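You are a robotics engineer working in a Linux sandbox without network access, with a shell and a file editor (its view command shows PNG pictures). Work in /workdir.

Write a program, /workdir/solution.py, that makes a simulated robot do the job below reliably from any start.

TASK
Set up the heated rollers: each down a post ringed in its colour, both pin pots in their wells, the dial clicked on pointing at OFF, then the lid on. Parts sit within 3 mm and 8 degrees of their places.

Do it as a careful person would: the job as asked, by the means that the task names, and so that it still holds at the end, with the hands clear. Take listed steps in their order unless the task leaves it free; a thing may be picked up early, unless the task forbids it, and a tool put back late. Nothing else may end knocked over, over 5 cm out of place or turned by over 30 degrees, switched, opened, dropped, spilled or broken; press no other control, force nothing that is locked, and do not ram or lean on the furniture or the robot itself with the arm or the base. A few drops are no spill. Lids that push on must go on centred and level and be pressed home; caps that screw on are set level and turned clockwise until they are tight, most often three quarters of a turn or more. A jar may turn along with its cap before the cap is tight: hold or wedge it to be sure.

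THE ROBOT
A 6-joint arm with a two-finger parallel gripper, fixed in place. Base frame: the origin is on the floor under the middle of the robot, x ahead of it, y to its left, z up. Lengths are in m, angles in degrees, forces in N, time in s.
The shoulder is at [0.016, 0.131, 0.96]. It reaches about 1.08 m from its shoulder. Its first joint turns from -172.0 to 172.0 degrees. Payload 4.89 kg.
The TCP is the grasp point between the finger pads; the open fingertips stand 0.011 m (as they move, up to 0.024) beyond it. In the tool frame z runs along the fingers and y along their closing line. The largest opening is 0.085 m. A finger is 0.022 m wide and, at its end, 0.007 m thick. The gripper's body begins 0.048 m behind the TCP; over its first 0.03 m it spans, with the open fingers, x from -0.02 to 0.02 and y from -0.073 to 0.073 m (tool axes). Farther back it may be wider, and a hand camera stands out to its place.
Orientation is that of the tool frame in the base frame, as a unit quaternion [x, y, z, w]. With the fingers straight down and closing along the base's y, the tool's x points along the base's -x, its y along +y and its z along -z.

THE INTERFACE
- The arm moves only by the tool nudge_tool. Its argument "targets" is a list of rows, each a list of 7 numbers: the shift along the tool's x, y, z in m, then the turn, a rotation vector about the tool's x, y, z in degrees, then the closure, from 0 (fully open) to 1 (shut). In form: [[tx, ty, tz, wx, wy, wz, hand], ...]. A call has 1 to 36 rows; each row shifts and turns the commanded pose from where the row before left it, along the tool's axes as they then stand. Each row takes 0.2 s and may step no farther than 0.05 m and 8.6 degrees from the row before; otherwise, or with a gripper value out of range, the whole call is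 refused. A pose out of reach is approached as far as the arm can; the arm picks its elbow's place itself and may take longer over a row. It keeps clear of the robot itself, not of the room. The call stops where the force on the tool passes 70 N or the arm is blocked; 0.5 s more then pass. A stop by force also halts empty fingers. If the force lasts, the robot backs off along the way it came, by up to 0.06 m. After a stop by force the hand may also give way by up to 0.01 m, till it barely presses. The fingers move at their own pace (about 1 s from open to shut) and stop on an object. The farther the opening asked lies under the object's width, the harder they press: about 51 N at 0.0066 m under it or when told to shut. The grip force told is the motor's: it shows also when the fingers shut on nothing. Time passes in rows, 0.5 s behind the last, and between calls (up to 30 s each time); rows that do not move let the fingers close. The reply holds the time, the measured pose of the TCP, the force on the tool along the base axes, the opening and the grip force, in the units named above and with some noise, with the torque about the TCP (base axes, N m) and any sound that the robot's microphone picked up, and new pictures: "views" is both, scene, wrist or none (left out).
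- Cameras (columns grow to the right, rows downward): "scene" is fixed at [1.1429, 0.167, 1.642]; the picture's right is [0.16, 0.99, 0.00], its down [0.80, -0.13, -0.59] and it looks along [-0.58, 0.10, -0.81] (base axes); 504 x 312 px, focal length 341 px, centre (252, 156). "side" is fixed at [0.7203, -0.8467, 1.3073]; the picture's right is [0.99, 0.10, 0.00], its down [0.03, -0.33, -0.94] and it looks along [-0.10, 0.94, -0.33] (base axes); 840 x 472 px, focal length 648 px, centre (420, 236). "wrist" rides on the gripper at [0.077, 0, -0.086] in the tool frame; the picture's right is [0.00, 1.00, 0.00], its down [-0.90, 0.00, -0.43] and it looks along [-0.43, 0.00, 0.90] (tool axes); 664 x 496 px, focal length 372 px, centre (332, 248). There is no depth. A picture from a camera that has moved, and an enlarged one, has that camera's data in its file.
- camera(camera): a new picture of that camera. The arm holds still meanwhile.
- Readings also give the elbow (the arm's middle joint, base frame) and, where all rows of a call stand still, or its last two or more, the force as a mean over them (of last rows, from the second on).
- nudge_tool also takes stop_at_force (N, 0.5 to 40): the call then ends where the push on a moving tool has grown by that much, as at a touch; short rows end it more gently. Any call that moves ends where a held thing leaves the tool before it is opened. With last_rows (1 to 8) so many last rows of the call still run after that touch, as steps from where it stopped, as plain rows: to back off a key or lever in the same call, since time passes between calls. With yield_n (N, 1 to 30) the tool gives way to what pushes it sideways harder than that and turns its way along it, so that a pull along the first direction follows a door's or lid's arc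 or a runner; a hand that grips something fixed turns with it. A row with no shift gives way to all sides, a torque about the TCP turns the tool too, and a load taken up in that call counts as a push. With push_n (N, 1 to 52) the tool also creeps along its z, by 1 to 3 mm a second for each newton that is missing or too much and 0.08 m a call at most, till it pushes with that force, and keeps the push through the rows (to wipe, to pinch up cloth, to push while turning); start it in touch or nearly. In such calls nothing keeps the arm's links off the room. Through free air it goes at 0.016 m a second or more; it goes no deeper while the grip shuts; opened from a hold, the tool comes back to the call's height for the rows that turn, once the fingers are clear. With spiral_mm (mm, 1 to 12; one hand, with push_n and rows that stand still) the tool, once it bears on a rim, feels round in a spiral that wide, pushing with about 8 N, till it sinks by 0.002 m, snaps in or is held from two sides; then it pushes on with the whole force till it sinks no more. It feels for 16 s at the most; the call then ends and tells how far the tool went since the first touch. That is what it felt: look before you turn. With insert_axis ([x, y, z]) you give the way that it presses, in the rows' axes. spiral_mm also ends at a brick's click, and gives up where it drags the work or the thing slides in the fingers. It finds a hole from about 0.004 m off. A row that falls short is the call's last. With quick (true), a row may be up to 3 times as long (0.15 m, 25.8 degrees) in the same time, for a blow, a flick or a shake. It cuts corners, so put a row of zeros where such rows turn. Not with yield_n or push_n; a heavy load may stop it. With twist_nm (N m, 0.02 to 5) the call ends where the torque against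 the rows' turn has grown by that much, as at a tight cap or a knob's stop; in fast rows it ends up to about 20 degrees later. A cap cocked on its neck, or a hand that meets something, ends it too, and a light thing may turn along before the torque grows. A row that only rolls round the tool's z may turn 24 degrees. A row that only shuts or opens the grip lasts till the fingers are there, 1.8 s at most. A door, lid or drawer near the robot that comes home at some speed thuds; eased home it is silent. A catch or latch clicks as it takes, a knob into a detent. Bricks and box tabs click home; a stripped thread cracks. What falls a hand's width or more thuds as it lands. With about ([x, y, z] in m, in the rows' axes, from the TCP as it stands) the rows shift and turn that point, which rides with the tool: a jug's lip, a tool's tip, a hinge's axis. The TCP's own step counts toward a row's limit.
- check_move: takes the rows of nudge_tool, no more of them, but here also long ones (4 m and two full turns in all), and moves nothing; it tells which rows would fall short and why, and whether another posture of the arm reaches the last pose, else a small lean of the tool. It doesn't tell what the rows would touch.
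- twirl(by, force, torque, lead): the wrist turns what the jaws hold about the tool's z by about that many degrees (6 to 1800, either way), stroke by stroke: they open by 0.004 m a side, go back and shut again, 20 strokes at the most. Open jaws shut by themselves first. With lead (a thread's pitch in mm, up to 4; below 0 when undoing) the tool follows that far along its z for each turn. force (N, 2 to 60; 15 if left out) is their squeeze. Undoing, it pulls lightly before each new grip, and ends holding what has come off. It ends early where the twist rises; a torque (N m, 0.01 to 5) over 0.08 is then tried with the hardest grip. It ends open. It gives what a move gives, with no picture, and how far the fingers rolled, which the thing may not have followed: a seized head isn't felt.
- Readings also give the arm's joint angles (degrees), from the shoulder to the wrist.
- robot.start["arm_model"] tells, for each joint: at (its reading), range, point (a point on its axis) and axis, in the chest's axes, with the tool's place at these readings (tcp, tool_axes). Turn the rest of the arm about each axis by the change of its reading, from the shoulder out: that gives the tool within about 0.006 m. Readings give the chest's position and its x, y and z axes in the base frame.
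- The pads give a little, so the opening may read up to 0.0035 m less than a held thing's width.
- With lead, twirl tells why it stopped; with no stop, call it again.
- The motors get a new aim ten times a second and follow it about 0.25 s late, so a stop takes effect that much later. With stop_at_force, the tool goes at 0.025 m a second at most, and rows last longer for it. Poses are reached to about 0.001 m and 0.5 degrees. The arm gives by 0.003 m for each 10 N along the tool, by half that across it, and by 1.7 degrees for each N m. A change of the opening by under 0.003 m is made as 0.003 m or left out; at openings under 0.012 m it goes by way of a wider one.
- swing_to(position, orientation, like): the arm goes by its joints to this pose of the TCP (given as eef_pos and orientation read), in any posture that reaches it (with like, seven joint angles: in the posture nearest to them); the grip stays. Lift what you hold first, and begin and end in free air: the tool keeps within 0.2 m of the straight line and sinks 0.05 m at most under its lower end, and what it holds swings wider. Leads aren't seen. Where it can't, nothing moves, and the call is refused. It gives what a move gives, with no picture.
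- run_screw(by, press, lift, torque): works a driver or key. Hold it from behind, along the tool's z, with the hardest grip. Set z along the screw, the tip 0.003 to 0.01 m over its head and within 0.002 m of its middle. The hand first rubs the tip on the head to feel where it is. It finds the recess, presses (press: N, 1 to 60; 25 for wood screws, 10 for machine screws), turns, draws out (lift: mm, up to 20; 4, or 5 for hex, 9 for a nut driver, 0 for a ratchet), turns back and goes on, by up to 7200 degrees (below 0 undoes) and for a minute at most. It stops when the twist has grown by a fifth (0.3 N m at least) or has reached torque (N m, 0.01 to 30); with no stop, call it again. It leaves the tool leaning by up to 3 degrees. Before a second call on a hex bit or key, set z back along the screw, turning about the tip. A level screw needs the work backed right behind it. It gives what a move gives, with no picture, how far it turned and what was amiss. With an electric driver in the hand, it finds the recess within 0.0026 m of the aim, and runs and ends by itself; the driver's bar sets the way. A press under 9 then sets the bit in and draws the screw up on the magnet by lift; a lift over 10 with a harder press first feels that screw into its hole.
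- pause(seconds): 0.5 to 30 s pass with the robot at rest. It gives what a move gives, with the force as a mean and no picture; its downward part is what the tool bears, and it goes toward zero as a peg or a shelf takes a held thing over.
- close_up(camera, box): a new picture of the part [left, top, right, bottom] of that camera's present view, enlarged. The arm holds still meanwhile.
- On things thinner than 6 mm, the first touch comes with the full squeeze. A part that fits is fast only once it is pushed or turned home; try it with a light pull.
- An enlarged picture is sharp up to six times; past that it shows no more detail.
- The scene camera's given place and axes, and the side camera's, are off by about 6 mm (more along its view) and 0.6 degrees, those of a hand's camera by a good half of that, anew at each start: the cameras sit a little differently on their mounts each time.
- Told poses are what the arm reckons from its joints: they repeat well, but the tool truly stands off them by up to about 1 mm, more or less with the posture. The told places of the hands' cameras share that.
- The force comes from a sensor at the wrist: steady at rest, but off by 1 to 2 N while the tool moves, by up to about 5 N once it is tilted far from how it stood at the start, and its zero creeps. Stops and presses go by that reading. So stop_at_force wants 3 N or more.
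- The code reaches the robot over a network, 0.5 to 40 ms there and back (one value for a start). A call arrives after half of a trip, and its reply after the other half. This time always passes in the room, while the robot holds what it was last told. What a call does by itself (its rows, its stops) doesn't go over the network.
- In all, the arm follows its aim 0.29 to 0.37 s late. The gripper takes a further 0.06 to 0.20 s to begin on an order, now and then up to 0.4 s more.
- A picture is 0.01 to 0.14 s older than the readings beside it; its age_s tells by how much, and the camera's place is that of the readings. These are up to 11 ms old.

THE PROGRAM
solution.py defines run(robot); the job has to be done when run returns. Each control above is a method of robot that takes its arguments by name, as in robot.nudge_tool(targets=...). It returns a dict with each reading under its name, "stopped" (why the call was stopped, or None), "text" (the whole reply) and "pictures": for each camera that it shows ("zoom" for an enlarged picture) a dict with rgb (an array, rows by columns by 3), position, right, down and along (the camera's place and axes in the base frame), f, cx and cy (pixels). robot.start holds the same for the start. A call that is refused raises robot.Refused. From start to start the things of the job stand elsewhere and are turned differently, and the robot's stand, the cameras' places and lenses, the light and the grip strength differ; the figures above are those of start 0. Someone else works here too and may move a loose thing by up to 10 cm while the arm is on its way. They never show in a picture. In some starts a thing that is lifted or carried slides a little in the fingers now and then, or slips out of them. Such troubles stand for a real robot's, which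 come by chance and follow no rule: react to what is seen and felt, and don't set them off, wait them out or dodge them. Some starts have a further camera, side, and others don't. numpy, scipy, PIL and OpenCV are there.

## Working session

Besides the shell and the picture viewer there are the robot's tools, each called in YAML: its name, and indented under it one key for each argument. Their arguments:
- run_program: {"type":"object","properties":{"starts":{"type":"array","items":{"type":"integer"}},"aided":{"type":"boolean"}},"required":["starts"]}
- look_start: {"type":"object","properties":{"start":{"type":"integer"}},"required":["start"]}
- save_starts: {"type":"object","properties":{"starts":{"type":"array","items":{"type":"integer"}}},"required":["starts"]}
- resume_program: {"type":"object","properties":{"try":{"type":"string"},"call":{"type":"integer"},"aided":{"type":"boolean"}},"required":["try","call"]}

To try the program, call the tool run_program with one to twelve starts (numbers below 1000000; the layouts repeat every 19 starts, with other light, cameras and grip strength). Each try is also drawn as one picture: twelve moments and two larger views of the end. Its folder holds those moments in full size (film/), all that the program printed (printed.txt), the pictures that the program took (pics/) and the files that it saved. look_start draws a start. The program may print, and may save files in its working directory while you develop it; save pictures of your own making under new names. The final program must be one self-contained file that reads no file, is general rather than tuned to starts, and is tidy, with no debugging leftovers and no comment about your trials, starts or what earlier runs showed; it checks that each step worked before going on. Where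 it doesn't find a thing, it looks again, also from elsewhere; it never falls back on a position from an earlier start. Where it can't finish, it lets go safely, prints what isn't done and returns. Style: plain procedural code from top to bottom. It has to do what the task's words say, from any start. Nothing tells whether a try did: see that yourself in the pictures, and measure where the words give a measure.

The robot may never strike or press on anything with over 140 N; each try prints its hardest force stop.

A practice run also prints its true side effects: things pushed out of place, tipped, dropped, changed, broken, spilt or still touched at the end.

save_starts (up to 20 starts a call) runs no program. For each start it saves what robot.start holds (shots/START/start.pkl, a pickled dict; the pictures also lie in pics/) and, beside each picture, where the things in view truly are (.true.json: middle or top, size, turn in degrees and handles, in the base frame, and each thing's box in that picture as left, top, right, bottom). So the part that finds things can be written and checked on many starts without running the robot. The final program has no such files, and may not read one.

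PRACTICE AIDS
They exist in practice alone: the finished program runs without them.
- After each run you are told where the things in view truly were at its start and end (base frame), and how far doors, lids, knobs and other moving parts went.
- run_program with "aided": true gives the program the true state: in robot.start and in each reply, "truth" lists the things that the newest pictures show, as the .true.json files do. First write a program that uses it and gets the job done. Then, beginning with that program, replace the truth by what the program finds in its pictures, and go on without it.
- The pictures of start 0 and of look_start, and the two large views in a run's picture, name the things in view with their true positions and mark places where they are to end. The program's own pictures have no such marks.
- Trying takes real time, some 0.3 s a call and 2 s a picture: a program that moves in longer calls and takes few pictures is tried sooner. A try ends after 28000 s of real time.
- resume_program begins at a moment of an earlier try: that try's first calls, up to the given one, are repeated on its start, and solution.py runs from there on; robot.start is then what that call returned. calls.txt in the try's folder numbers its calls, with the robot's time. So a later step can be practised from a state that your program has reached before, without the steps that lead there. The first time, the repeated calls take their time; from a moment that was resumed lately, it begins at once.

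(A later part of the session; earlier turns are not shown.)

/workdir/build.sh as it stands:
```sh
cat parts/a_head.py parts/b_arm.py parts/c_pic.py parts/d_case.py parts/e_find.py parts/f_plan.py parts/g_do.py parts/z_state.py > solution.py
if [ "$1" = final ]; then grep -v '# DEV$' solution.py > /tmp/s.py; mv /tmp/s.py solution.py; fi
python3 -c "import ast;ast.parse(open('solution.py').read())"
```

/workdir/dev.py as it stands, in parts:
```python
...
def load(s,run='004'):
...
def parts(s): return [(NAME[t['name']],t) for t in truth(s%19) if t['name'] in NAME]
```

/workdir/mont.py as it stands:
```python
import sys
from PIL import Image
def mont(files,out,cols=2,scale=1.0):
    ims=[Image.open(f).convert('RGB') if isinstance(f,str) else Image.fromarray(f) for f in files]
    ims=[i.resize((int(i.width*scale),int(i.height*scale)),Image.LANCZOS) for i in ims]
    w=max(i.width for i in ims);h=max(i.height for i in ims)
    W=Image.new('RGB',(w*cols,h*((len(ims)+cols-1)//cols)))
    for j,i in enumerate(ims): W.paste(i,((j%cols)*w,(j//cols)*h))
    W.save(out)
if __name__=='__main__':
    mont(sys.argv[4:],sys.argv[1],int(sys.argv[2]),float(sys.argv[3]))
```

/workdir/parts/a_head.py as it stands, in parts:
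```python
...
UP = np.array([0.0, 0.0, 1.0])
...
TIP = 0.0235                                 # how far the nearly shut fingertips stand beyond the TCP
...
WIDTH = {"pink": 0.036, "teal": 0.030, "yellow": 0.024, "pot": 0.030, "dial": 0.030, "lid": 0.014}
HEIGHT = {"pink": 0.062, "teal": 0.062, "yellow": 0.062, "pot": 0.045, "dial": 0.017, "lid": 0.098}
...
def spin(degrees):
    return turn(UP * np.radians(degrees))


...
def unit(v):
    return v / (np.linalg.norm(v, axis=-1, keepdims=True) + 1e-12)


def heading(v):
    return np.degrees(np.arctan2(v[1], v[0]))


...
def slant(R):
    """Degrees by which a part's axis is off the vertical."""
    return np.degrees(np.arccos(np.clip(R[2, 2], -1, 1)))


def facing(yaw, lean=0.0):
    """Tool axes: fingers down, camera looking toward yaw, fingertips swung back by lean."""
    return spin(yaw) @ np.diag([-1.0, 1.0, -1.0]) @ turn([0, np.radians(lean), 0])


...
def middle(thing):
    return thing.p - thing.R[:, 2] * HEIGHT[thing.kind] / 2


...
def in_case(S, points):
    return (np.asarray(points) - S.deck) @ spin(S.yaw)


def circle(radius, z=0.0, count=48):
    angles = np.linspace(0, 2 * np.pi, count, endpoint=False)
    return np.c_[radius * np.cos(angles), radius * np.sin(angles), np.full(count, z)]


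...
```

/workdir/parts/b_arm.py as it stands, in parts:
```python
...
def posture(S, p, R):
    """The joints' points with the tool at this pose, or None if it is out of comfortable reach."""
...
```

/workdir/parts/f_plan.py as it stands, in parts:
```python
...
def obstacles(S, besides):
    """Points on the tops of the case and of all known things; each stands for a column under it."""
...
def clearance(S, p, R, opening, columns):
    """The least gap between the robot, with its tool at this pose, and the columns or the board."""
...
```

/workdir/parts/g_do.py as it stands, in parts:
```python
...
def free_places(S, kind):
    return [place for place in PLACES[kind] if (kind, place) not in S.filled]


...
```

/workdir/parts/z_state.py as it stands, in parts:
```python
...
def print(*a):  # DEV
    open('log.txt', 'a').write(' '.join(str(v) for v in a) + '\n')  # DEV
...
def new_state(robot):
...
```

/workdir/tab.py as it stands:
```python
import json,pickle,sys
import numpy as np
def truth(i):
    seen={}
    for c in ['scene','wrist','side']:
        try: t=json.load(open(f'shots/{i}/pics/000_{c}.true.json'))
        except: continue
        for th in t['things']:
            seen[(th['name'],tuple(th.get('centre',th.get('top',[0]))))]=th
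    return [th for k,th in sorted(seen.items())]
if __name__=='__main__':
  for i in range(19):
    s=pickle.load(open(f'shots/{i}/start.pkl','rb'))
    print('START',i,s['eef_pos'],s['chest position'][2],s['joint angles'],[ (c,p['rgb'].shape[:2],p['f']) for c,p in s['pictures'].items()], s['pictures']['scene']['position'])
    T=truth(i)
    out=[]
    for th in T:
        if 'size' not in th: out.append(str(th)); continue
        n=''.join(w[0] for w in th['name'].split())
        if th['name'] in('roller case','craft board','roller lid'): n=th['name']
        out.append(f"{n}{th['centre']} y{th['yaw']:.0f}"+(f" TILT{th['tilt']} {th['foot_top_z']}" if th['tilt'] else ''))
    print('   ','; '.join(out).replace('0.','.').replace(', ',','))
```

View /workdir/v/a.png

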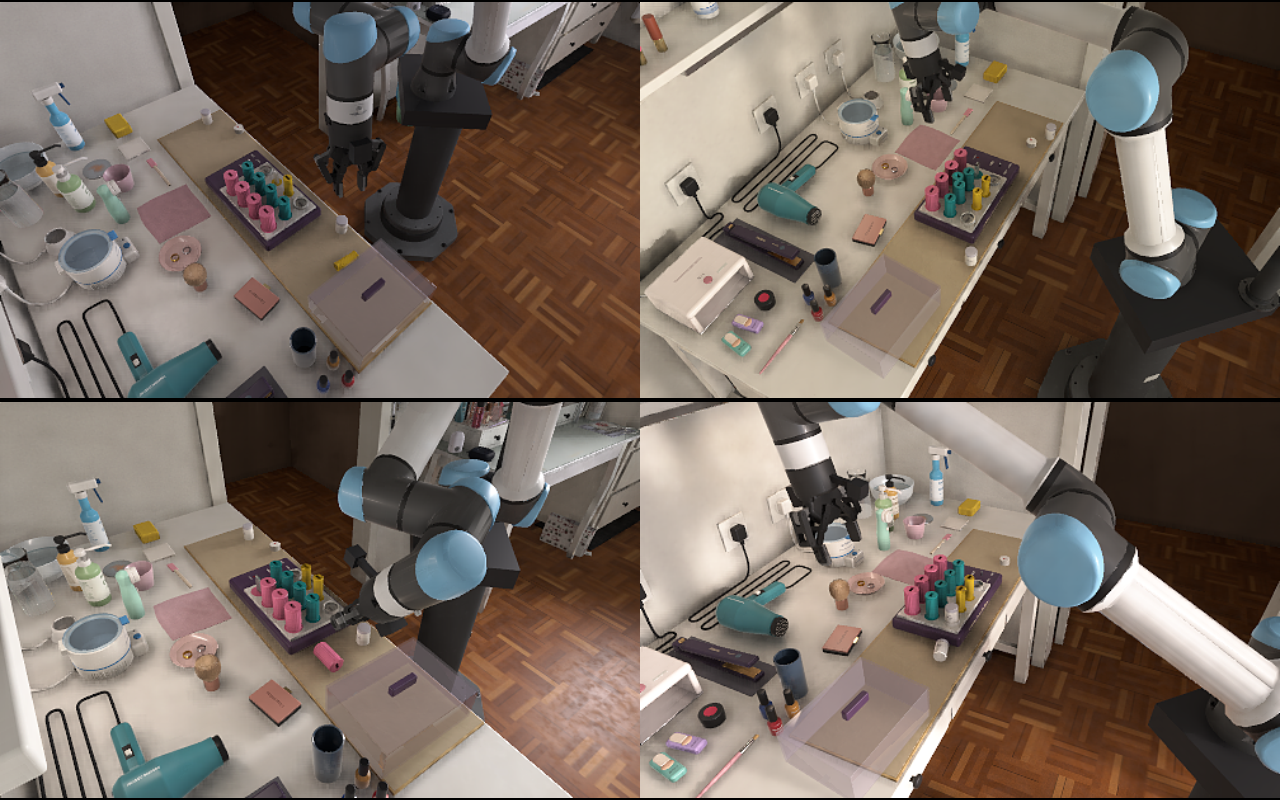

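```bash
cd /workdir && sed -n '205,260p' runs/011_start5/log.txt | cut -c1-200; tail -12 runs/011_start5/calls.txt | cut -c1-260; echo; sed -n '176,192p' runs/011_start11/log.txt | cut -c1-200
```

```text
  grip 0.0301 39.1 [-0.6, -0.3, 0.1]
  hand [0.67 0.81] [ 0.3 -0.3 -2.3] [-0.1 -0.   0.1] 0.0301
  case [0.7 0.8 0.9] [-0.1  0.   0. ] -0.05
  hand [0.81 0.62] [-2.4 -0.3 -0.2] [ 0.2  1.5 -0.5] 3.7 SLID
  down -1.6 True [-0.9, -1.4, 0.3] None
  sits teal None [0.66 0.84] [ 0.3  0.1 -0.8] [ 0.   0.  -1.1]
pink [0.342 0.508 0.785] 725
  inspect pink [0.95] [0.3412 0.5088 0.7862] 89.5 -135.5
  stand up [ 0.45 -0.45 -0.77] [ 0.55 -0.54  0.64] [ 0.236 -0.002  0.021]
  still [1.]
  grasp failed [-0.0079  0.0084  0.0142] stopped in row 12: the force on the tool changed by as much as was asked; the commanded pose now lies on the row's line, as far along as the tool got 0.0506
pink [0.341 0.509 0.786] 751
  inspect pink [0.9] [0.3412 0.5086 0.7862] 89.8 45.6
  stand up [ 0.46 -0.45 -0.77] [ 0.55 -0.54  0.64] [ 0.236 -0.002  0.021]
  still [1.]
  grasp failed [-0.0088  0.0091  0.0143] stopped in row 12: the force on the tool changed by as much as was asked; the commanded pose now lies on the row's line, as far along as the tool got 0.0506
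pink [0.341 0.509 0.786] 778
  inspect pink [1.] [0.3413 0.5084 0.7865] 89.9 -134.7
  stand up [ 0.46 -0.45 -0.77] [ 0.55 -0.54  0.64] [ 0.236 -0.002  0.021]
  still [1.]
  grasp failed [-0.0079  0.0082  0.0145] stopped in row 12: the force on the tool changed by as much as was asked; the commanded pose now lies on the row's line, as far along as the tool got 0.0506
pink [0.341 0.508 0.787] 804
  inspect pink [0.99] [0.3412 0.5086 0.7865] 90.0 -134.6
  stand up [ 0.46 -0.45 -0.77] [ 0.55 -0.54  0.64] [ 0.236 -0.002  0.021]
  still [1.]
  grasp failed [-0.0089  0.0093  0.0148] stopped in row 12: the force on the tool changed by as much as was asked; the commanded pose now lies on the row's line, as far along as the tool got 0.0506
pink [0.341 0.509 0.786] 830
  inspect pink [0.99] [0.3412 0.5085 0.7868] 90.4 -131.3
  stand up [ 0.46 -0.46 -0.76] [ 0.54 -0.54  0.65] [ 0.236 -0.002  0.021]
  still [1.]
  grasp failed [-0.0094  0.0093  0.0149] stopped in row 12: the force on the tool changed by as much as was asked; the commanded pose now lies on the row's line, as far along as the tool got 0.0506
pink [0.341 0.508 0.787] 856
  inspect pink [1.] [0.3412 0.5085 0.7866] 90.0 -134.6
  stand up [ 0.46 -0.45 -0.77] [ 0.54 -0.54  0.64] [ 0.236 -0.002  0.021]
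  still [1.]
  grasp failed [-0.0086  0.0094  0.0148] stopped in row 12: the force on the tool changed by as much as was asked; the commanded pose now lies on the row's line, as far along as the tool got 0.0506
pink [0.341 0.508 0.787] 883
  inspect pink [0.96] [0.3413 0.5087 0.7861] 89.9 -134.9
  stand up [ 0.46 -0.45 -0.77] [ 0.55 -0.54  0.64] [ 0.236 -0.002  0.021]
  still [1.]
  grasp failed [-0.0098  0.0091  0.0158] stopped in row 11: the force on the tool changed by as much as was asked; the commanded pose now lies on the row's line, as far along as the tool got 0.0506
pink [0.341 0.509 0.786] 909
  inspect pink [1.] [0.3413 0.5087 0.7865] 90.1 42.7
  stand up [ 0.46 -0.45 -0.77] [ 0.54 -0.54  0.64] [ 0.236 -0.002  0.021]
  still [1.]
  grasp failed [-0.0088  0.009   0.0148] stopped in row 12: the force on the tool changed by as much as was asked; the commanded pose now lies on the row's line, as far along as the tool got 0.0506
pink [0.341 0.509 0.786] 935
  inspect pink [1.] [0.3413 0.5085 0.7865] 89.9 45.6
  stand up [ 0.46 -0.45 -0.77] [ 0.55 -0.54  0.64] [ 0.236 -0.002  0.021]
  still [1.]
  grasp failed [-0.0083  0.0082  0.0148] stopped in row 12: the force on the tool changed by as much as was asked; the commanded pose now lies on the row's line, as far along as the tool got 0.0506
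pink [0.341 0.509 0.786] 962
  inspect pink [0.96] [0.3412 0.5086 0.7863] 89.6 46.8
  stand up [ 0.45 -0.45 -0.77] [ 0.55 -0.54  0.64] [ 0.236 -0.002  0.021]
  still [1.]
  grasp failed [-0.008   0.0082  0.0144] stopped in row 12: the force on the tool changed by as much as was asked; the commanded pose now lies on the row's line, as far along as the tool got 0.0506
580 970.7 s nudge_tool
581 970.7 s close_up
582 976.2 s nudge_tool
583 976.3 s close_up
584 978.2 s nudge_tool
585 981.5 s nudge_tool
586 981.5 s close_up
587 984.6 s nudge_tool
588 985.7 s nudge_tool
589 986.6 s nudge_tool
590 987.9 s nudge_tool
591 989.4 s nudge_tool

  hand [0.84] [0.4 0.5 1.8] [-0. -0. -0.] 0.03
  case [0.6] [-0.5  1.8  0. ] -0.23
  hand [0.81] [-0.2  0.6  2.3] [-0.   0.8 -0. ] 0.9 
  down -0.9 True [0.3, -0.4, 0.4] None
  sits pot None [0.89] [-0.1  0.2 -0.1] [0. 0. 0.]
pot [0.47  0.462 0.791] 636
  not there
  search 0.3 0.02 ['dial']
  search -0.28 0.02 ['dial', 'lid', 'pot~']
pot [0.476 0.465 0.786] 650
  inspect pot [0.95] [0.4742 0.4639 0.783 ] 89.4 54.4
  no plan
pot [0.474 0.464 0.783] 667
  not there
  search 0.3 0.02 ['lid', 'dial']
  search -0.28 0.02 ['dial', 'lid', 'pot~']
pot [0.475 0.466 0.788] 683
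```

```bash
cd /workdir && cat dev.py; grep -n -E "search|lid" runs/011_start5/log.txt | tail -8 | cut -c1-200; python3 - <<'EOF'
import json,glob
for f in glob.glob('shots/5/**/*scene*.true.json',recursive=True):
    d=json.load(open(f))
    for t in (d if isinstance(d,list) else d.get('things',d)):
        if 'lid' in json.dumps(t) or 'case' in json.dumps(t) or 'board' in json.dumps(t): print(t)
EOF
python3 mont.py v/a.png 2 1.0 runs/011_start5/film/09_715s.png runs/011_start5/film/10_845s.png runs/011_start5/pics/586_zoom.png
```

```text
import pickle,glob,json,time,sys
import solution
from solution import *
from tab import truth
from mont import mont
def load(s,run='004'):
    out,deck,yaw,mount=pickle.load(open(f'runs/{run}_start{s}/survey.pkl','rb'))
    S=new_state(SimpleNamespace(start=pickle.load(open(f'shots/{s%19}/start.pkl','rb'))))
    S.deck,S.yaw,S.mount=deck,yaw,mount
    views=[]
    for d,p,R in out:
        v=SimpleNamespace(**d); v.rgb=v.rgb.astype(np.float32); v.p,v.R=p,R; views.append(v)
    bare = np.array([on_case(S, x * PITCH, y * PITCH) for x in (-1, 0, 1) for y in (-0.5, 0.5)])
    c=sample(views[1].rgb,project(views[1],bare)); S.white=np.nanmedian(c/c[:,1:2],0)
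    for v in views: v.rgb=np.float32(v.rgb/S.white); v.lab=lab_of(v.rgb)
    return S,views
NAME={'large roller':'pink','medium roller':'teal','small roller':'yellow','pin pot':'pot','heat dial':'dial','roller lid':'lid'}
def parts(s): return [(NAME[t['name']],t) for t in truth(s%19) if t['name'] in NAME]

90:  search 0.3 0.02 ['pink', 'pink', 'teal', 'pot', 'dial', 'teal~']
91:  search -0.28 0.02 ['pink', 'pink', 'teal', 'pot', 'dial', 'teal~', 'teal', 'pot', 'lid', 'pink~']
148:  search 0.3 0.02 ['pot', 'dial', 'teal~']
149:  search -0.28 0.02 ['pot', 'dial', 'teal~', 'pot', 'lid', 'pink~']
173:  search 0.3 0.02 ['teal', 'pot', 'dial']
174:  search -0.28 0.02 ['teal', 'pot', 'dial', 'pot', 'lid', 'pink~']
192:  search 0.3 0.02 ['pot', 'dial', 'teal~']
193:  search -0.28 0.02 ['pot', 'dial', 'teal~', 'pot', 'lid', 'pink~']
{'name': 'roller lid', 'centre': [0.172, 0.628, 0.817], 'size': [0.222, 0.166, 0.098], 'yaw': 45.0, 'tilt': 0, 'foot_top_z': [0.768, 0.866], 'box': [264, 190, 387, 304]}
{'name': 'roller case', 'centre': [0.468, 0.341, 0.811], 'size': [0.3, 0.18, 0.087], 'yaw': -45.0, 'tilt': 0, 'foot_top_z': [0.768, 0.855], 'box': [180, 123, 278, 199]}
{'name': 'craft board', 'centre': [0.435, 0.364, 0.764], 'size': [0.92, 0.235, 0.008], 'yaw': -45.0, 'tilt': 0, 'foot_top_z': [0.76, 0.768], 'box': [145, 97, 381, 310]}Traceback (most recent call last):
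  File "/workdir/mont.py", line 11, in <module>
    mont(sys.argv[4:],sys.argv[1],int(sys.argv[2]),float(sys.argv[3]))
    ~~~~^^^^^^^^^^^^^^^^^^^^^^^^^^^^^^^^^^^^^^^^^^^^^^^^^^^^^^^^^^^^^^
  File "/workdir/mont.py", line 4, in mont
    ims=[Image.open(f).convert('RGB') if isinstance(f,str) else Image.fromarray(f) for f in files]
         ~~~~~~~~~~^^^
    fp = builtins.open(filename, "rb")
FileNotFoundError: [Errno 2] No such file or directory: 'runs/011_start5/pics/586_zoom.png'
```

View /workdir/v/a.png

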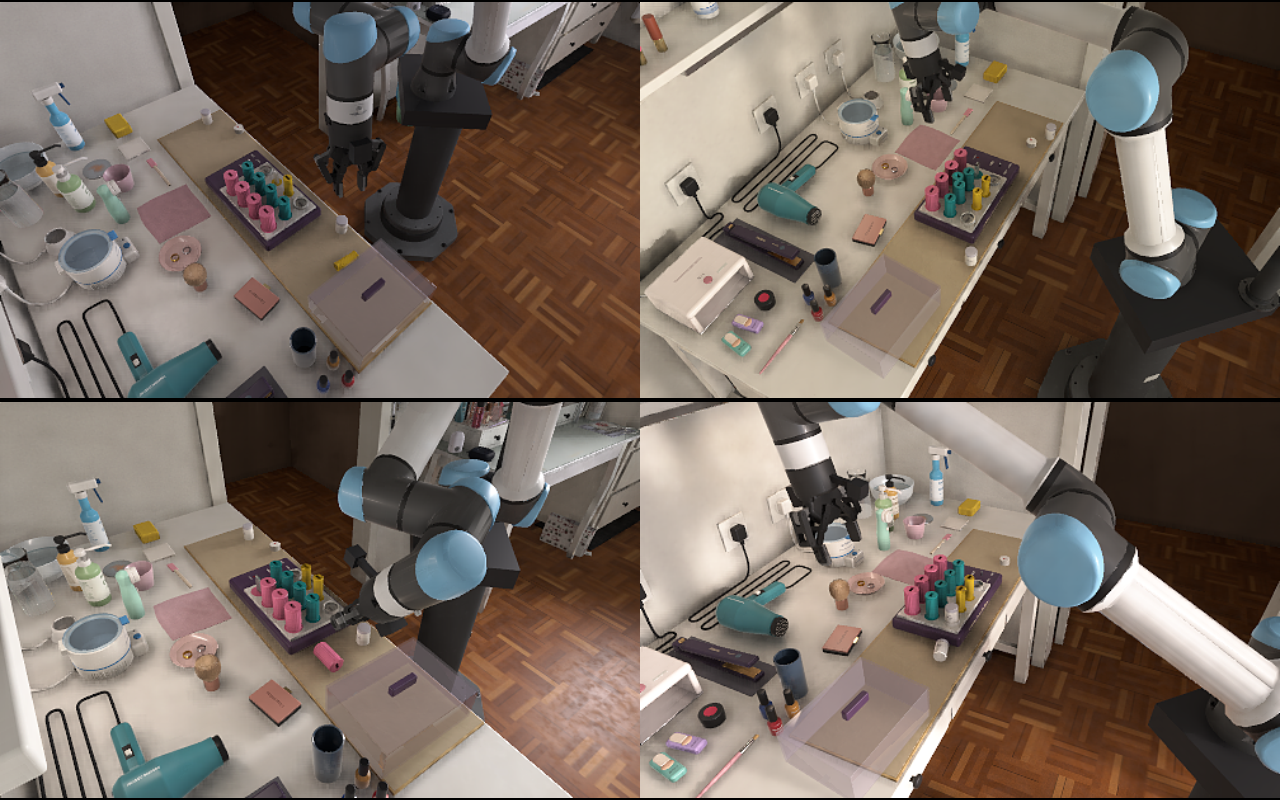

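```bash
cd /workdir && bash build.sh && cat > t19.py <<'EOF'
import builtins
from dev import *
print=builtins.print
S=new_state(SimpleNamespace(start=pickle.load(open('shots/5/start.pkl','rb'))))
S.yaw=-45; S.deck=np.array([.468,.341,.809])-spin(-45)@[.03,0,0]
z=unit(np.array([.455,-.45,-.77])); x=np.array([.545,-.54,.64]); x=unit(x-z*(x@z)); R=np.column_stack([x,np.cross(z,x),z])
axis=spin(-45)@[-1,0,0]
p=np.array([.3412,.5086,.7863])+axis*.008+z*(.005-TIP)+[-.0085,.0087,.0149]
J=posture(S,p,R)
print('tcp',in_case(S,p).round(3))
for j in J: print(in_case(S,j).round(3))
print('lid',in_case(S,[.172,.628,.866]).round(3))
for k,t in parts(5): print(k,in_case(S,t['centre']).round(3))
print(S.robot.start['arm_model'])
EOF
python3 t19.py; ls runs/011_start5/pics | tail -5; python3 mont.py v/a.png 2 1.3 runs/011_start5/film/09_715s.png runs/011_start5/film/10_845s.png runs/011_start5/film/05_224s.png runs/011_start5/film/07_438s.png
```

```text
tcp [-0.21   0.029  0.006]
[-0.017 -0.53   0.151]
[-0.147 -0.577  0.151]
[-0.147 -0.577  0.151]
[-0.114 -0.288  0.487]
[-0.212 -0.019  0.22 ]
[-0.332 -0.062  0.22 ]
[-0.301  0.028  0.116]
lid [-0.382 -0.006  0.057]
dial [ 0.275 -0.107 -0.033]
pink [-0.172 -0.002 -0.01 ]
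pink [ 0.235 -0.003 -0.01 ]
pink [ 0.308  0.026 -0.01 ]
pink [ 0.347  0.097 -0.01 ]
teal [-0.268  0.045 -0.01 ]
teal [-0.175  0.089 -0.01 ]
teal [ 0.289  0.082 -0.01 ]
teal [ 0.227  0.168 -0.033]
pot [-0.172 -0.073 -0.019]
pot [ 0.375 -0.072 -0.019]
lid [-0.382 -0.006  0.008]
yellow [-0.237 -0.104 -0.01 ]
yellow [ 0.374 -0.031 -0.01 ]
{'at': [11.28, 4.3, 0.0, 100.4, 104.7, 90.03, 11.17], 'range': [[-170.0, 170.0], [-95.0, 112.0], [0.0, 0.0], [2.0, 164.0], [-66.0, 273.0], [-170.0, 170.0], [-175.0, 175.0]], 'point': [[0.06, 0.0, 0.0], [0.033, 0.1353, 0.0], [0.033, 0.1353, 0.0], [0.0899, 0.0131, 0.4238], [0.4617, 0.0872, 0.3243], [0.4369, 0.2118, 0.3243], [0.5349, 0.2313, 0.2243]], 'axis': [[0.0, 0.0, 1.0], [-0.1956, 0.9807, 0.0], [0.0, 0.0, 0.0], [-0.1956, 0.9807, 0.0], [0.1956, -0.9807, 0.0], [-0.9807, -0.1956, 0.0], [0.0001, -0.0005, -1.0]], 'slides': [False, False, False, False, False, False, False], 'tcp': [0.535, 0.2312, 0.0823], 'tool_axes': [[-1.0, -0.0019, -0.0001], [-0.0019, 1.0, -0.0005], [0.0001, -0.0005, -1.0]]}
635_zoom.png
637_zoom.json
637_zoom.png
640_zoom.json
640_zoom.png
```

View /workdir/v/a.png

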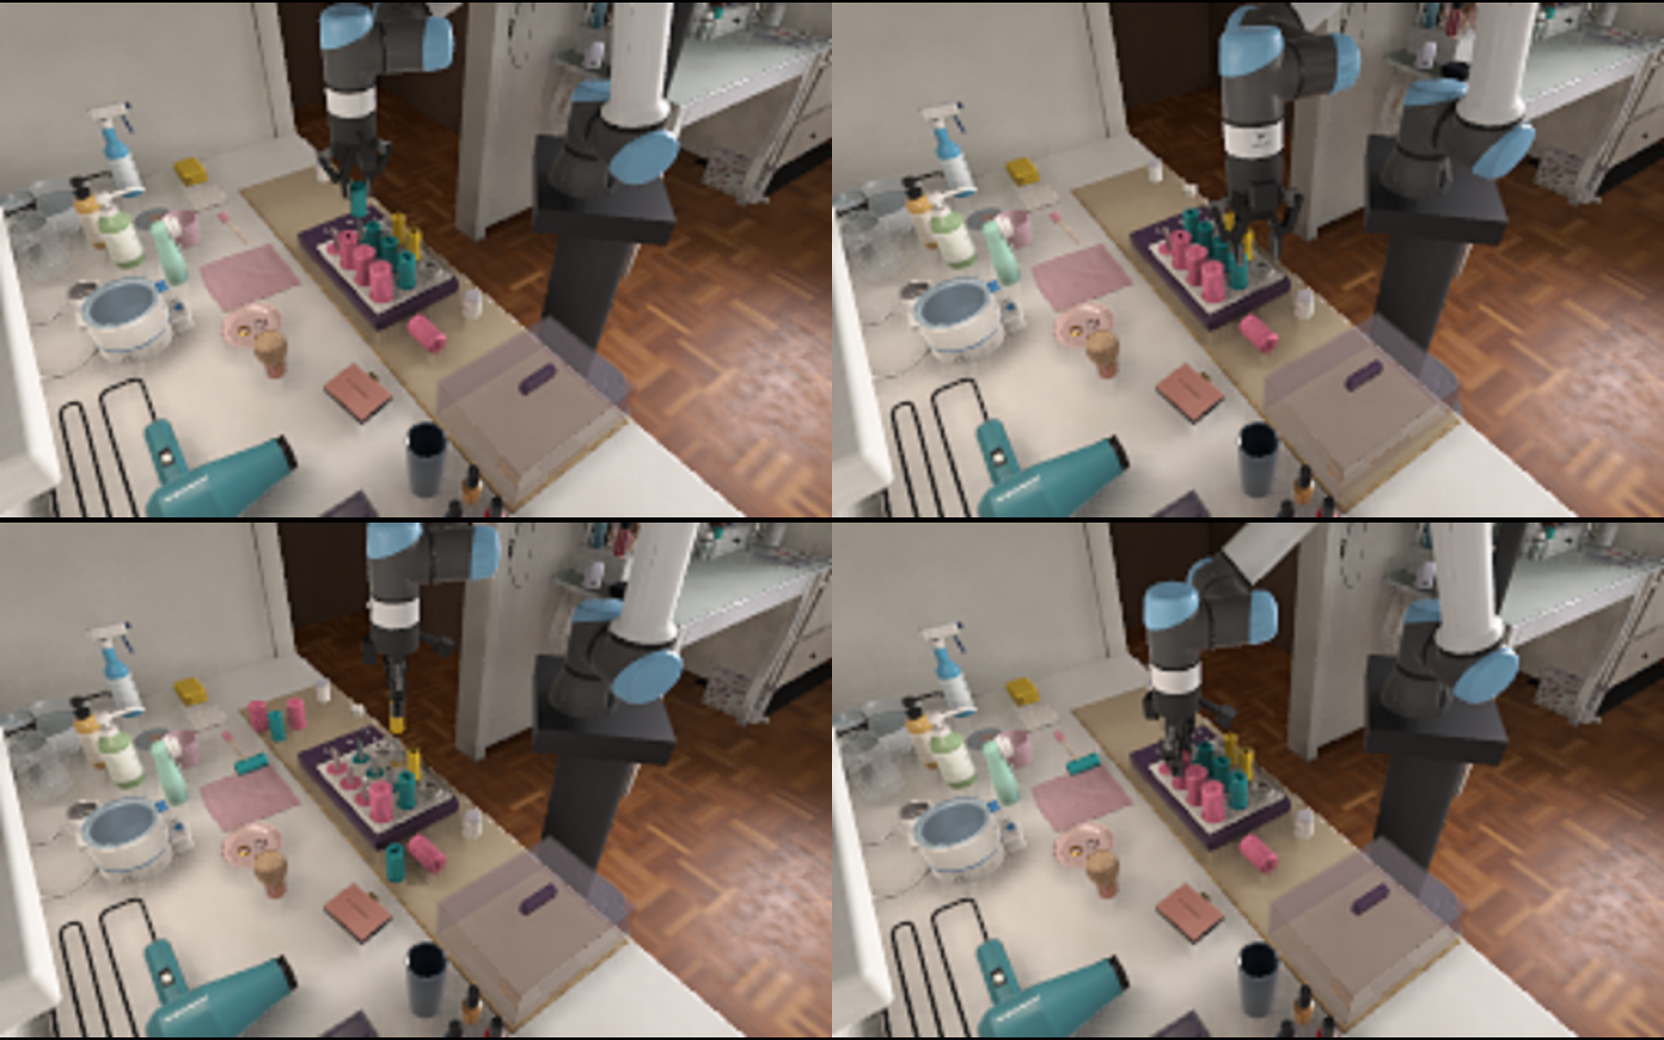

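```bash
cd /workdir && python3 - <<'EOF'
from PIL import Image
import glob,pickle,numpy as np,cv2
from mont import mont
from scipy.spatial.transform import Rotation
ims=[]
for s in range(19):
    st=pickle.load(open(f'shots/{s}/start.pkl','rb'))
    if 'side' not in st['pictures']: continue
    P=st['pictures']['side']; A=np.array([P['right'],P['down'],P['along']]).T
    p=np.array(st['eef_pos']); R=Rotation.from_quat(st['orientation']).as_matrix()
    pr=lambda q:(lambda l:l[:2]/l[2]*P['f']+[P['cx'],P['cy']])((q-P['position'])@A)
    c=pr(p-0.1*R[:,2]); k=6
    x0,y0=int(c[0]-55),int(c[1]-70)
    im=np.array(Image.fromarray(P['rgb']).crop((x0,y0,x0+110,y0+140)).resize((110*k,140*k),Image.LANCZOS))
    im=np.uint8(255*(im/255)**.6)
    for x in np.arange(-.1,.11,.02):
        for z in np.arange(0,.21,.02):
            u=(pr(p+R@[x,0,-z])-[x0,y0])*k
            cv2.circle(im,(int(u[0]),int(u[1])),2,(255,0,0) if abs(x)<1e-6 else (0,255,0),-1)
    print(s,((p-P['position'])@R).round(2))
    ims.append(im)
mont(ims[:3],'v/a.png',3,0.8)
EOF
```

```text
0 [0.32 1.1  0.27]
1 [0.26 0.97 0.16]
2 [-0.99 -0.53  0.22]
3 [-0.11 -0.88  0.2 ]
4 [0.53 0.87 0.2 ]
5 [-0.05  0.71  0.23]
6 [-0.85 -0.63  0.11]
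7 [-1.1  -1.09  0.22]
8 [0.25 0.94 0.13]
9 [-0.03 -0.58  0.21]
10 [0.09 0.98 0.07]
11 [-0.09 -1.31  0.11]
12 [0.36 0.82 0.32]
13 [0.36 1.16 0.35]
14 [-0.24  0.54  0.18]
15 [0.06 0.68 0.17]
16 [0.4  0.52 0.06]
17 [-0.2   0.58  0.21]
18 [0.02 0.61 0.16]
```

View /workdir/v/a.png

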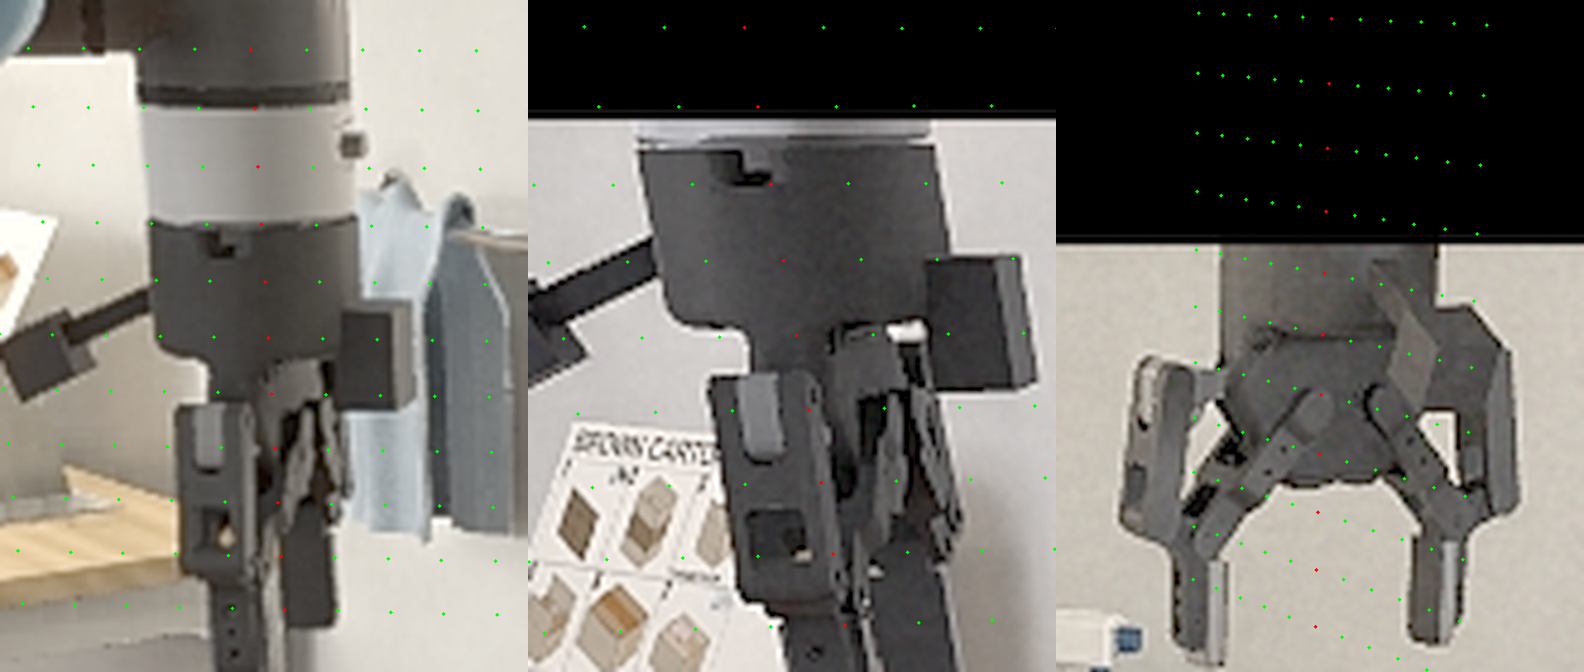

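```bash
cd /workdir; for d in 008_start8 008_start10 008_start12 011_start3; do echo == $d; f=runs/$d/log.txt; [ -f $f ] || f=runs/$d/printed.txt; grep -n -B5 -A1 -E "left the tool" $f | cut -c1-170 | grep -v -E "^\S*  (grip|hand|above)"; done; grep -n -E "^[a-z]+ \[|DROP|STOPPED|no plan|not there|stand up|failed" runs/011_start3/log.txt | cut -c1-110 | tail -50
```

```text
== 008_start8
57-elbow: [0.2201, 0.0288, 1.3529]
58-joints allow a turn about the tool's z of: [170.0, -180.0]
59-chest position: [0.0002, -0.0, 0.96]
60-chest axes: [[1.0, -0.0001, -0.0001], [0.0001, 1.0, 0.0001], [0.0001, -0.0001, 1.0]]
61-heard: thud
62:stopped in row 7: the held thing left the tool; the commanded pose is now the measured one
== 008_start10
26-joint angles: [45.9, 9.8, 0.0, 108.9, 118.8, 89.5, 37.7]
27-elbow: [0.1049, 0.057, 1.379]
28-joints allow a turn about the tool's z of: [130.0, -210.0]
29-chest position: [0.0, -0.0001, 0.96]
30-chest axes: [[1.0, 0.0, 0.0], [0.0, 1.0, 0.0], [0.0, 0.0, 1.0]]
31:stopped in row 4: the held thing left the tool; the commanded pose is now the measured one
== 008_start12
46-joint angles: [45.5, 36.0, 0.0, 69.2, 105.4, 89.9, -20.5]
47-elbow: [0.23, 0.1829, 1.304]
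48-joints allow a turn about the tool's z of: [190.0, -150.0]
49-chest position: [-0.0001, -0.0, 0.9601]
50-chest axes: [[1.0, 0.0, 0.0], [0.0, 1.0, 0.0], [0.0, 0.0, 1.0]]
51:stopped in row 6: the held thing left the tool; the commanded pose is now the measured one
== 011_start3
142-pink [0.907 0.232 0.798] 525
143-  inspect pink [1. 1.] [0.9072 0.2322 0.7995] 0.0 89.0
147:  STOPPED stopped in row 12: the held thing left the tool; the commanded pose is now the measured one [0.747 0.367 0.946] thud
148-  TAKE STOCK
18:yellow [0.297 0.595 0.796] 114
33:teal [0.355 0.603 0.798] 165
35:teal [0.355 0.604 0.799] 177
40:  INDUCED DROP 2 10 [-0.211 -0.039  0.122]
41:  STOPPED None [0.378 0.591 0.931] None
63:pink [0.429 0.589 0.798] 277
66:teal [0.351 0.608 0.797] 286
75:pink [0.701 0.275 0.798] 313
84:pink [0.768 0.251 0.798] 343
93:pink [0.437 0.685 0.798] 375
102:yellow [0.828 0.169 0.798] 404
107:  INDUCED DROP 15 18 [ 0.026 -0.051  0.135]
108:  STOPPED None [0.536 0.414 0.945] None
124:teal [0.495 0.672 0.795] 460
133:teal [0.825 0.283 0.799] 493
142:pink [0.907 0.232 0.798] 525
147:  STOPPED stopped in row 12: the held thing left the tool; the commanded pose is now the measured one [0.7
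165:yellow [0.607 0.355 0.871] 583
167:  stand up [ 0.07  0.58 -0.81] [0.09 0.8  0.59] [ 0.305 -0.004  0.021]
173:yellow [0.768 0.251 0.799] 629
182:pink [0.747 0.303 0.79 ] 658
184:  stand up [ 0.38  0.18 -0.91] [-0.82 -0.39 -0.42] [ 0.305 -0.004  0.021]
190:pink [0.768 0.251 0.799] 700
199:teal [0.841 0.38  0.78 ] 734
201:  stand up [ 0.34  0.41 -0.85] [-0.54 -0.66 -0.53] [ 0.305 -0.004  0.021]
207:teal [0.768 0.251 0.799] 779
212:  INDUCED DROP 0 13 [ 0.306 -0.004  0.087]
213:  STOPPED None [0.768 0.25  0.896] None
247:teal [0.768 0.25  0.797] 890
256:pot [0.347 0.529 0.793] 923
265:pot [0.772 0.091 0.794] 948
270:  INDUCED DROP 7 17 [ 0.278 -0.09   0.123]
271:  STOPPED None [0.687 0.209 0.932] thud
374:pot [0.677 0.235 0.787] 1294
376:  stand up [ 0.3  -0.38 -0.87] [-0.54  0.68 -0.49] [ 0.305 -0.004  0.004]
382:pot [0.768 0.251 0.791] 1339
391:dial [0.72  0.183 0.778] 1369
421:lid [0.241 0.782 0.813] 1438
```

```bash
cd /workdir && ls runs/011_start11/pics/*.png | tail -30 | xargs -n1 basename | tr '\n' ' '; echo; sed -n '272,375p' runs/011_start3/log.txt | cut -c1-100 | grep -v -E "sits|doubts" | head -50; cat runs/011_start11/pics/520_wrist.json | head -30 | tr -d '\n '
```

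```text
460_wrist.png 463_wrist.png 465_wrist.png 467_wrist.png 469_wrist.png 470_zoom.png 472_zoom.png 474_zoom.png 476_wrist.png 478_wrist.png 480_wrist.png 483_wrist.png 485_wrist.png 487_wrist.png 489_wrist.png 491_wrist.png 493_wrist.png 495_wrist.png 497_wrist.png 500_wrist.png 502_wrist.png 504_wrist.png 506_wrist.png 508_wrist.png 512_wrist.png 514_wrist.png 515_zoom.png 516_zoom.png 518_wrist.png 520_wrist.png 
  TAKE STOCK
  review 11 []
  review 11 []
  search 0.3 0.02 ['dial']
  search -0.28 0.02 ['dial', 'lid']
  search 0.36 0.14 ['lid', 'dial']
  search -0.42 0.06 ['lid', 'dial']
  search 0.5 0.0 ['lid', 'dial']
  search -0.2 0.0 ['lid', 'dial']
  search 0.0 0.16 ['lid', 'dial']
  search -0.25 0.2 ['lid', 'dial']
  search 0.2 0.0 ['lid', 'dial']
  search 0.2 0.25 ['lid', 'dial']
  search -0.55 0.0 ['lid', 'dial']
  search 0.0 -0.1 ['lid', 'dial']
  search 0.0 0.15 ['lid', 'dial']
  search -0.3 0.35 ['lid', 'dial']
  search 0.05 0.38 ['lid', 'dial']
  search 0.45 0.35 ['lid', 'dial']
  search 0.3 0.02 ['lid', 'dial']
  search -0.28 0.02 ['dial', 'lid']
  search 0.36 0.14 ['lid', 'dial']
  search -0.42 0.06 ['lid', 'dial']
  search 0.5 0.0 ['lid', 'dial']
  search -0.2 0.0 ['lid', 'dial']
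  search 0.0 0.16 ['lid', 'dial']
  search -0.25 0.2 ['lid', 'dial']
  search 0.2 0.0 ['lid', 'dial']
  search 0.2 0.25 ['lid', 'dial']
  search -0.55 0.0 ['lid', 'dial']
  search 0.0 -0.1 ['lid', 'dial']
  search 0.0 0.15 ['lid', 'dial']
  search -0.3 0.35 ['lid', 'dial']
  search 0.05 0.38 ['lid', 'dial']
  search 0.45 0.35 ['lid', 'dial']
  review 11 []
  review 11 []
  search 0.3 0.02 ['dial']
  search -0.28 0.02 ['dial', 'lid']
  search 0.36 0.14 ['lid', 'dial']
  search -0.42 0.06 ['lid', 'dial']
  search 0.5 0.0 ['lid', 'dial']
  search -0.2 0.0 ['lid', 'dial']
  search 0.0 0.16 ['lid', 'dial']
  search -0.25 0.2 ['lid', 'dial']
  search 0.2 0.0 ['lid', 'dial']
  search 0.2 0.25 ['lid', 'dial']
  search -0.55 0.0 ['lid', 'dial']
  search 0.0 -0.1 ['lid', 'dial']
  search 0.0 0.15 ['lid', 'dial']
{"position":[0.4377,0.61,1.128],"right":[-0.713,0.7012,-0.0001],"down":[0.6885,0.7003,0.1883],"along":[0.1321,0.1343,-0.9821],"f":371.5,"cx":332.0,"cy":248.0,"age_s":0.086}
```

```bash
cd /workdir && python3 mont.py v/a.png 3 0.8 runs/011_start11/pics/{463_wrist,467_wrist,469_wrist,470_zoom,472_zoom,476_wrist}.png
```

```text
(no output)
```

View /workdir/v/a.png

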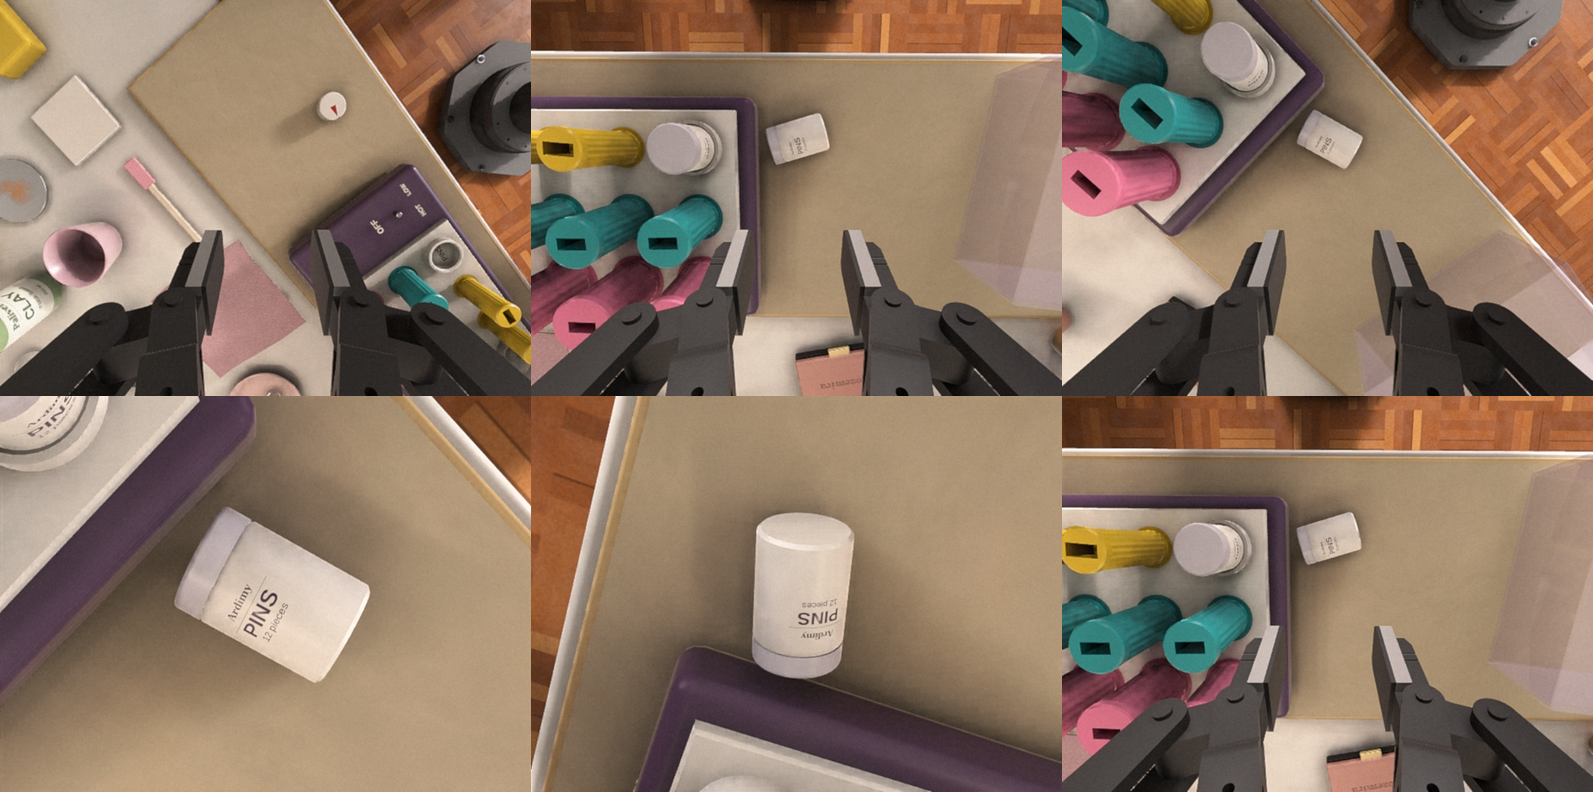

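```bash
cd /workdir
cat > t20.py <<'EOF'
import builtins
from dev import *
print=builtins.print
for s in (1,2,11):
    f=sorted(glob.glob(f'runs/011_start{s}/noplan*.pkl'))[0]
    S,thing=pickle.load(open(f,'rb')); kind=thing.kind
    print(f,kind,in_case(S,middle(thing)).round(3),(thing.R[:,2]@spin(S.yaw)).round(2),len(S.filled),[(t.kind,in_case(S,middle(t)).round(3)) for t in S.things if t is not thing])
    cols=obstacles(S,thing)
    if slant(thing.R)<25:
        print(free_places(S,kind))
        for depth in (.026,.012,.008):
          for extra in (.014,.006):
            print(depth,extra,[round(1000*clearance(S,thing.p+(TIP-depth)*UP,facing(S.yaw+g),WIDTH[kind]+extra,cols)) for g in range(0,180,15)])
    else:
        y=heading(thing.R[:,2])
        for name,dy,span in (('across',0,WIDTH[kind]),('ends',90,HEIGHT[kind])):
            print(name,[round(1000*clearance(S,middle(thing)+(TIP-.005)*UP,facing(y+dy+g),span+.012,cols)) for g in (0,180)])
EOF
python3 t20.py; grep -n -A12 "^teal" runs/011_start2/log.txt | sed -n '/down/p;/sits/p;/push/p;/spiral/p' | tail -12 | cut -c1-150; sed -n 164,182p runs/011_start2/log.txt | cut -c1-150
```

```text
runs/011_start1/noplan_574.pkl yellow [-0.266 -0.04  -0.028] [ 0.11  0.99 -0.  ] 9 [('dial', array([ 0.311, -0.111, -0.031])), ('pot', array([ 0.06 ,  0.096, -0.019])), ('pot', array([ 0.297,  0.142, -0.032])), ('pot', array([ 0.417, -0.059, -0.019])), ('pot', array([-0.186, -0.099, -0.019])), ('lid', array([-0.384, -0.002,  0.005]))]
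across [-13, -13]
ends [11, 11]
runs/011_start2/noplan_701.pkl teal [-0.002  0.017  0.032] [0. 0. 1.] 9 [('pot', array([-0.008, -0.121,  0.025])), ('dial', array([ 0.304, -0.075, -0.034])), ('pot', array([-0.164, -0.104, -0.018])), ('lid', array([-0.406, -0.005,  0.005]))]
[(0.078, 0.0)]
0.026 0.014 [-4, -4, -4, -5, -3, -5, -2, -3, -5, -5, -3, -3]
0.026 0.006 [-2, -5, -5, -4, -5, -4, -3, -4, -3, -3, -3, -3]
0.012 0.014 [-3, -3, -3, -5, -3, -3, -1, -2, -4, -4, -2, -3]
0.012 0.006 [-1, -3, -3, -3, -3, -2, -2, -2, -1, -2, 0, -2]
0.008 0.014 [-3, -3, -3, -5, -3, -3, -1, -2, -4, -4, -2, -3]
0.008 0.006 [-1, -3, -3, -3, -3, -2, -2, -2, -1, -2, 0, -2]
runs/011_start11/noplan_667.pkl pot [-0.151 -0.058 -0.026] [0.96 0.29 0.01] 11 [('dial', array([ 0.285, -0.062, -0.031])), ('lid', array([-0.418, -0.017,  0.003]))]
across [12, 6]
ends [-5, -5]
76-  down -0.2 True [0.9, 0.2, 1.0] None
77-  sits teal None [0.83 1.  ] [-0.3  0.3 -0.5] [ 0.  0. -0.]
87-  sits pink None [0.44 0.77] [0.1 0.3 0.5] [0. 0. 0.]
88-  sits pink 90 [0.81 1.  ] [0.5 1.  0.5] [ 0.   0.  -0.4]
90-  sits pink None [0.55 0.84] [0.3 0.3 0. ] [ 0.   0.  -2.3]
123-  down -1.5 True [0.4, -0.7, -0.1] None
124-  sits teal None [0.83 1.  ] [ 0.2  0.3 -0.4] [ 0.   0.  -0.4]
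132-  down -0.4 True [0.4, -1.0, -0.2] None
133-  sits teal None [0.81 1.  ] [ 0.  -0.3 -0.3] [ 0.   0.  -0.1]
  search 0.5 0.0 ['pot~', 'dial', 'pot', 'lid']
  search -0.2 0.0 ['pot~', 'dial', 'lid', 'pot']
  search 0.0 0.16 ['pot~', 'dial', 'lid', 'pot']
  search -0.25 0.2 ['pot~', 'dial', 'lid', 'pot']
  search 0.2 0.0 ['pot~', 'lid', 'pot', 'dial']
  search 0.2 0.25 ['pot~', 'lid', 'pot', 'dial']
  search -0.55 0.0 ['pot~', 'pot', 'dial', 'lid']
  search 0.0 -0.1 ['pot~', 'dial', 'lid', 'pot']
  search 0.0 0.15 ['pot~', 'dial', 'lid', 'pot']
  search -0.3 0.35 ['pot~', 'dial', 'lid', 'pot']
  search 0.05 0.38 ['pot~', 'dial', 'lid', 'pot']
  search 0.45 0.35 ['pot~', 'dial', 'lid', 'pot']
  review 9 [('teal', array([-0.002,  0.017,  0.032]), 0), ('pot', array([-0.008, -0.121,  0.025]), 67)]
  review doubts pink (-0.078, 0.052) False
  sits pink None [0.71 1.  ] [-0.2  0.5  0.3] [ 0.  0. -0.]
  review doubts teal (-0.078, 0.0) False
  sits teal None [0.55 1.  ] [-0.8 -0.  -0. ] [0.  0.  0.3]
  review 9 [('pot', array([-0.008, -0.121,  0.025]), 67), ('teal', array([-0.002,  0.017,  0.03 ]), 0)]
  search 0.3 0.02 ['pot~', 'teal', 'dial']
```

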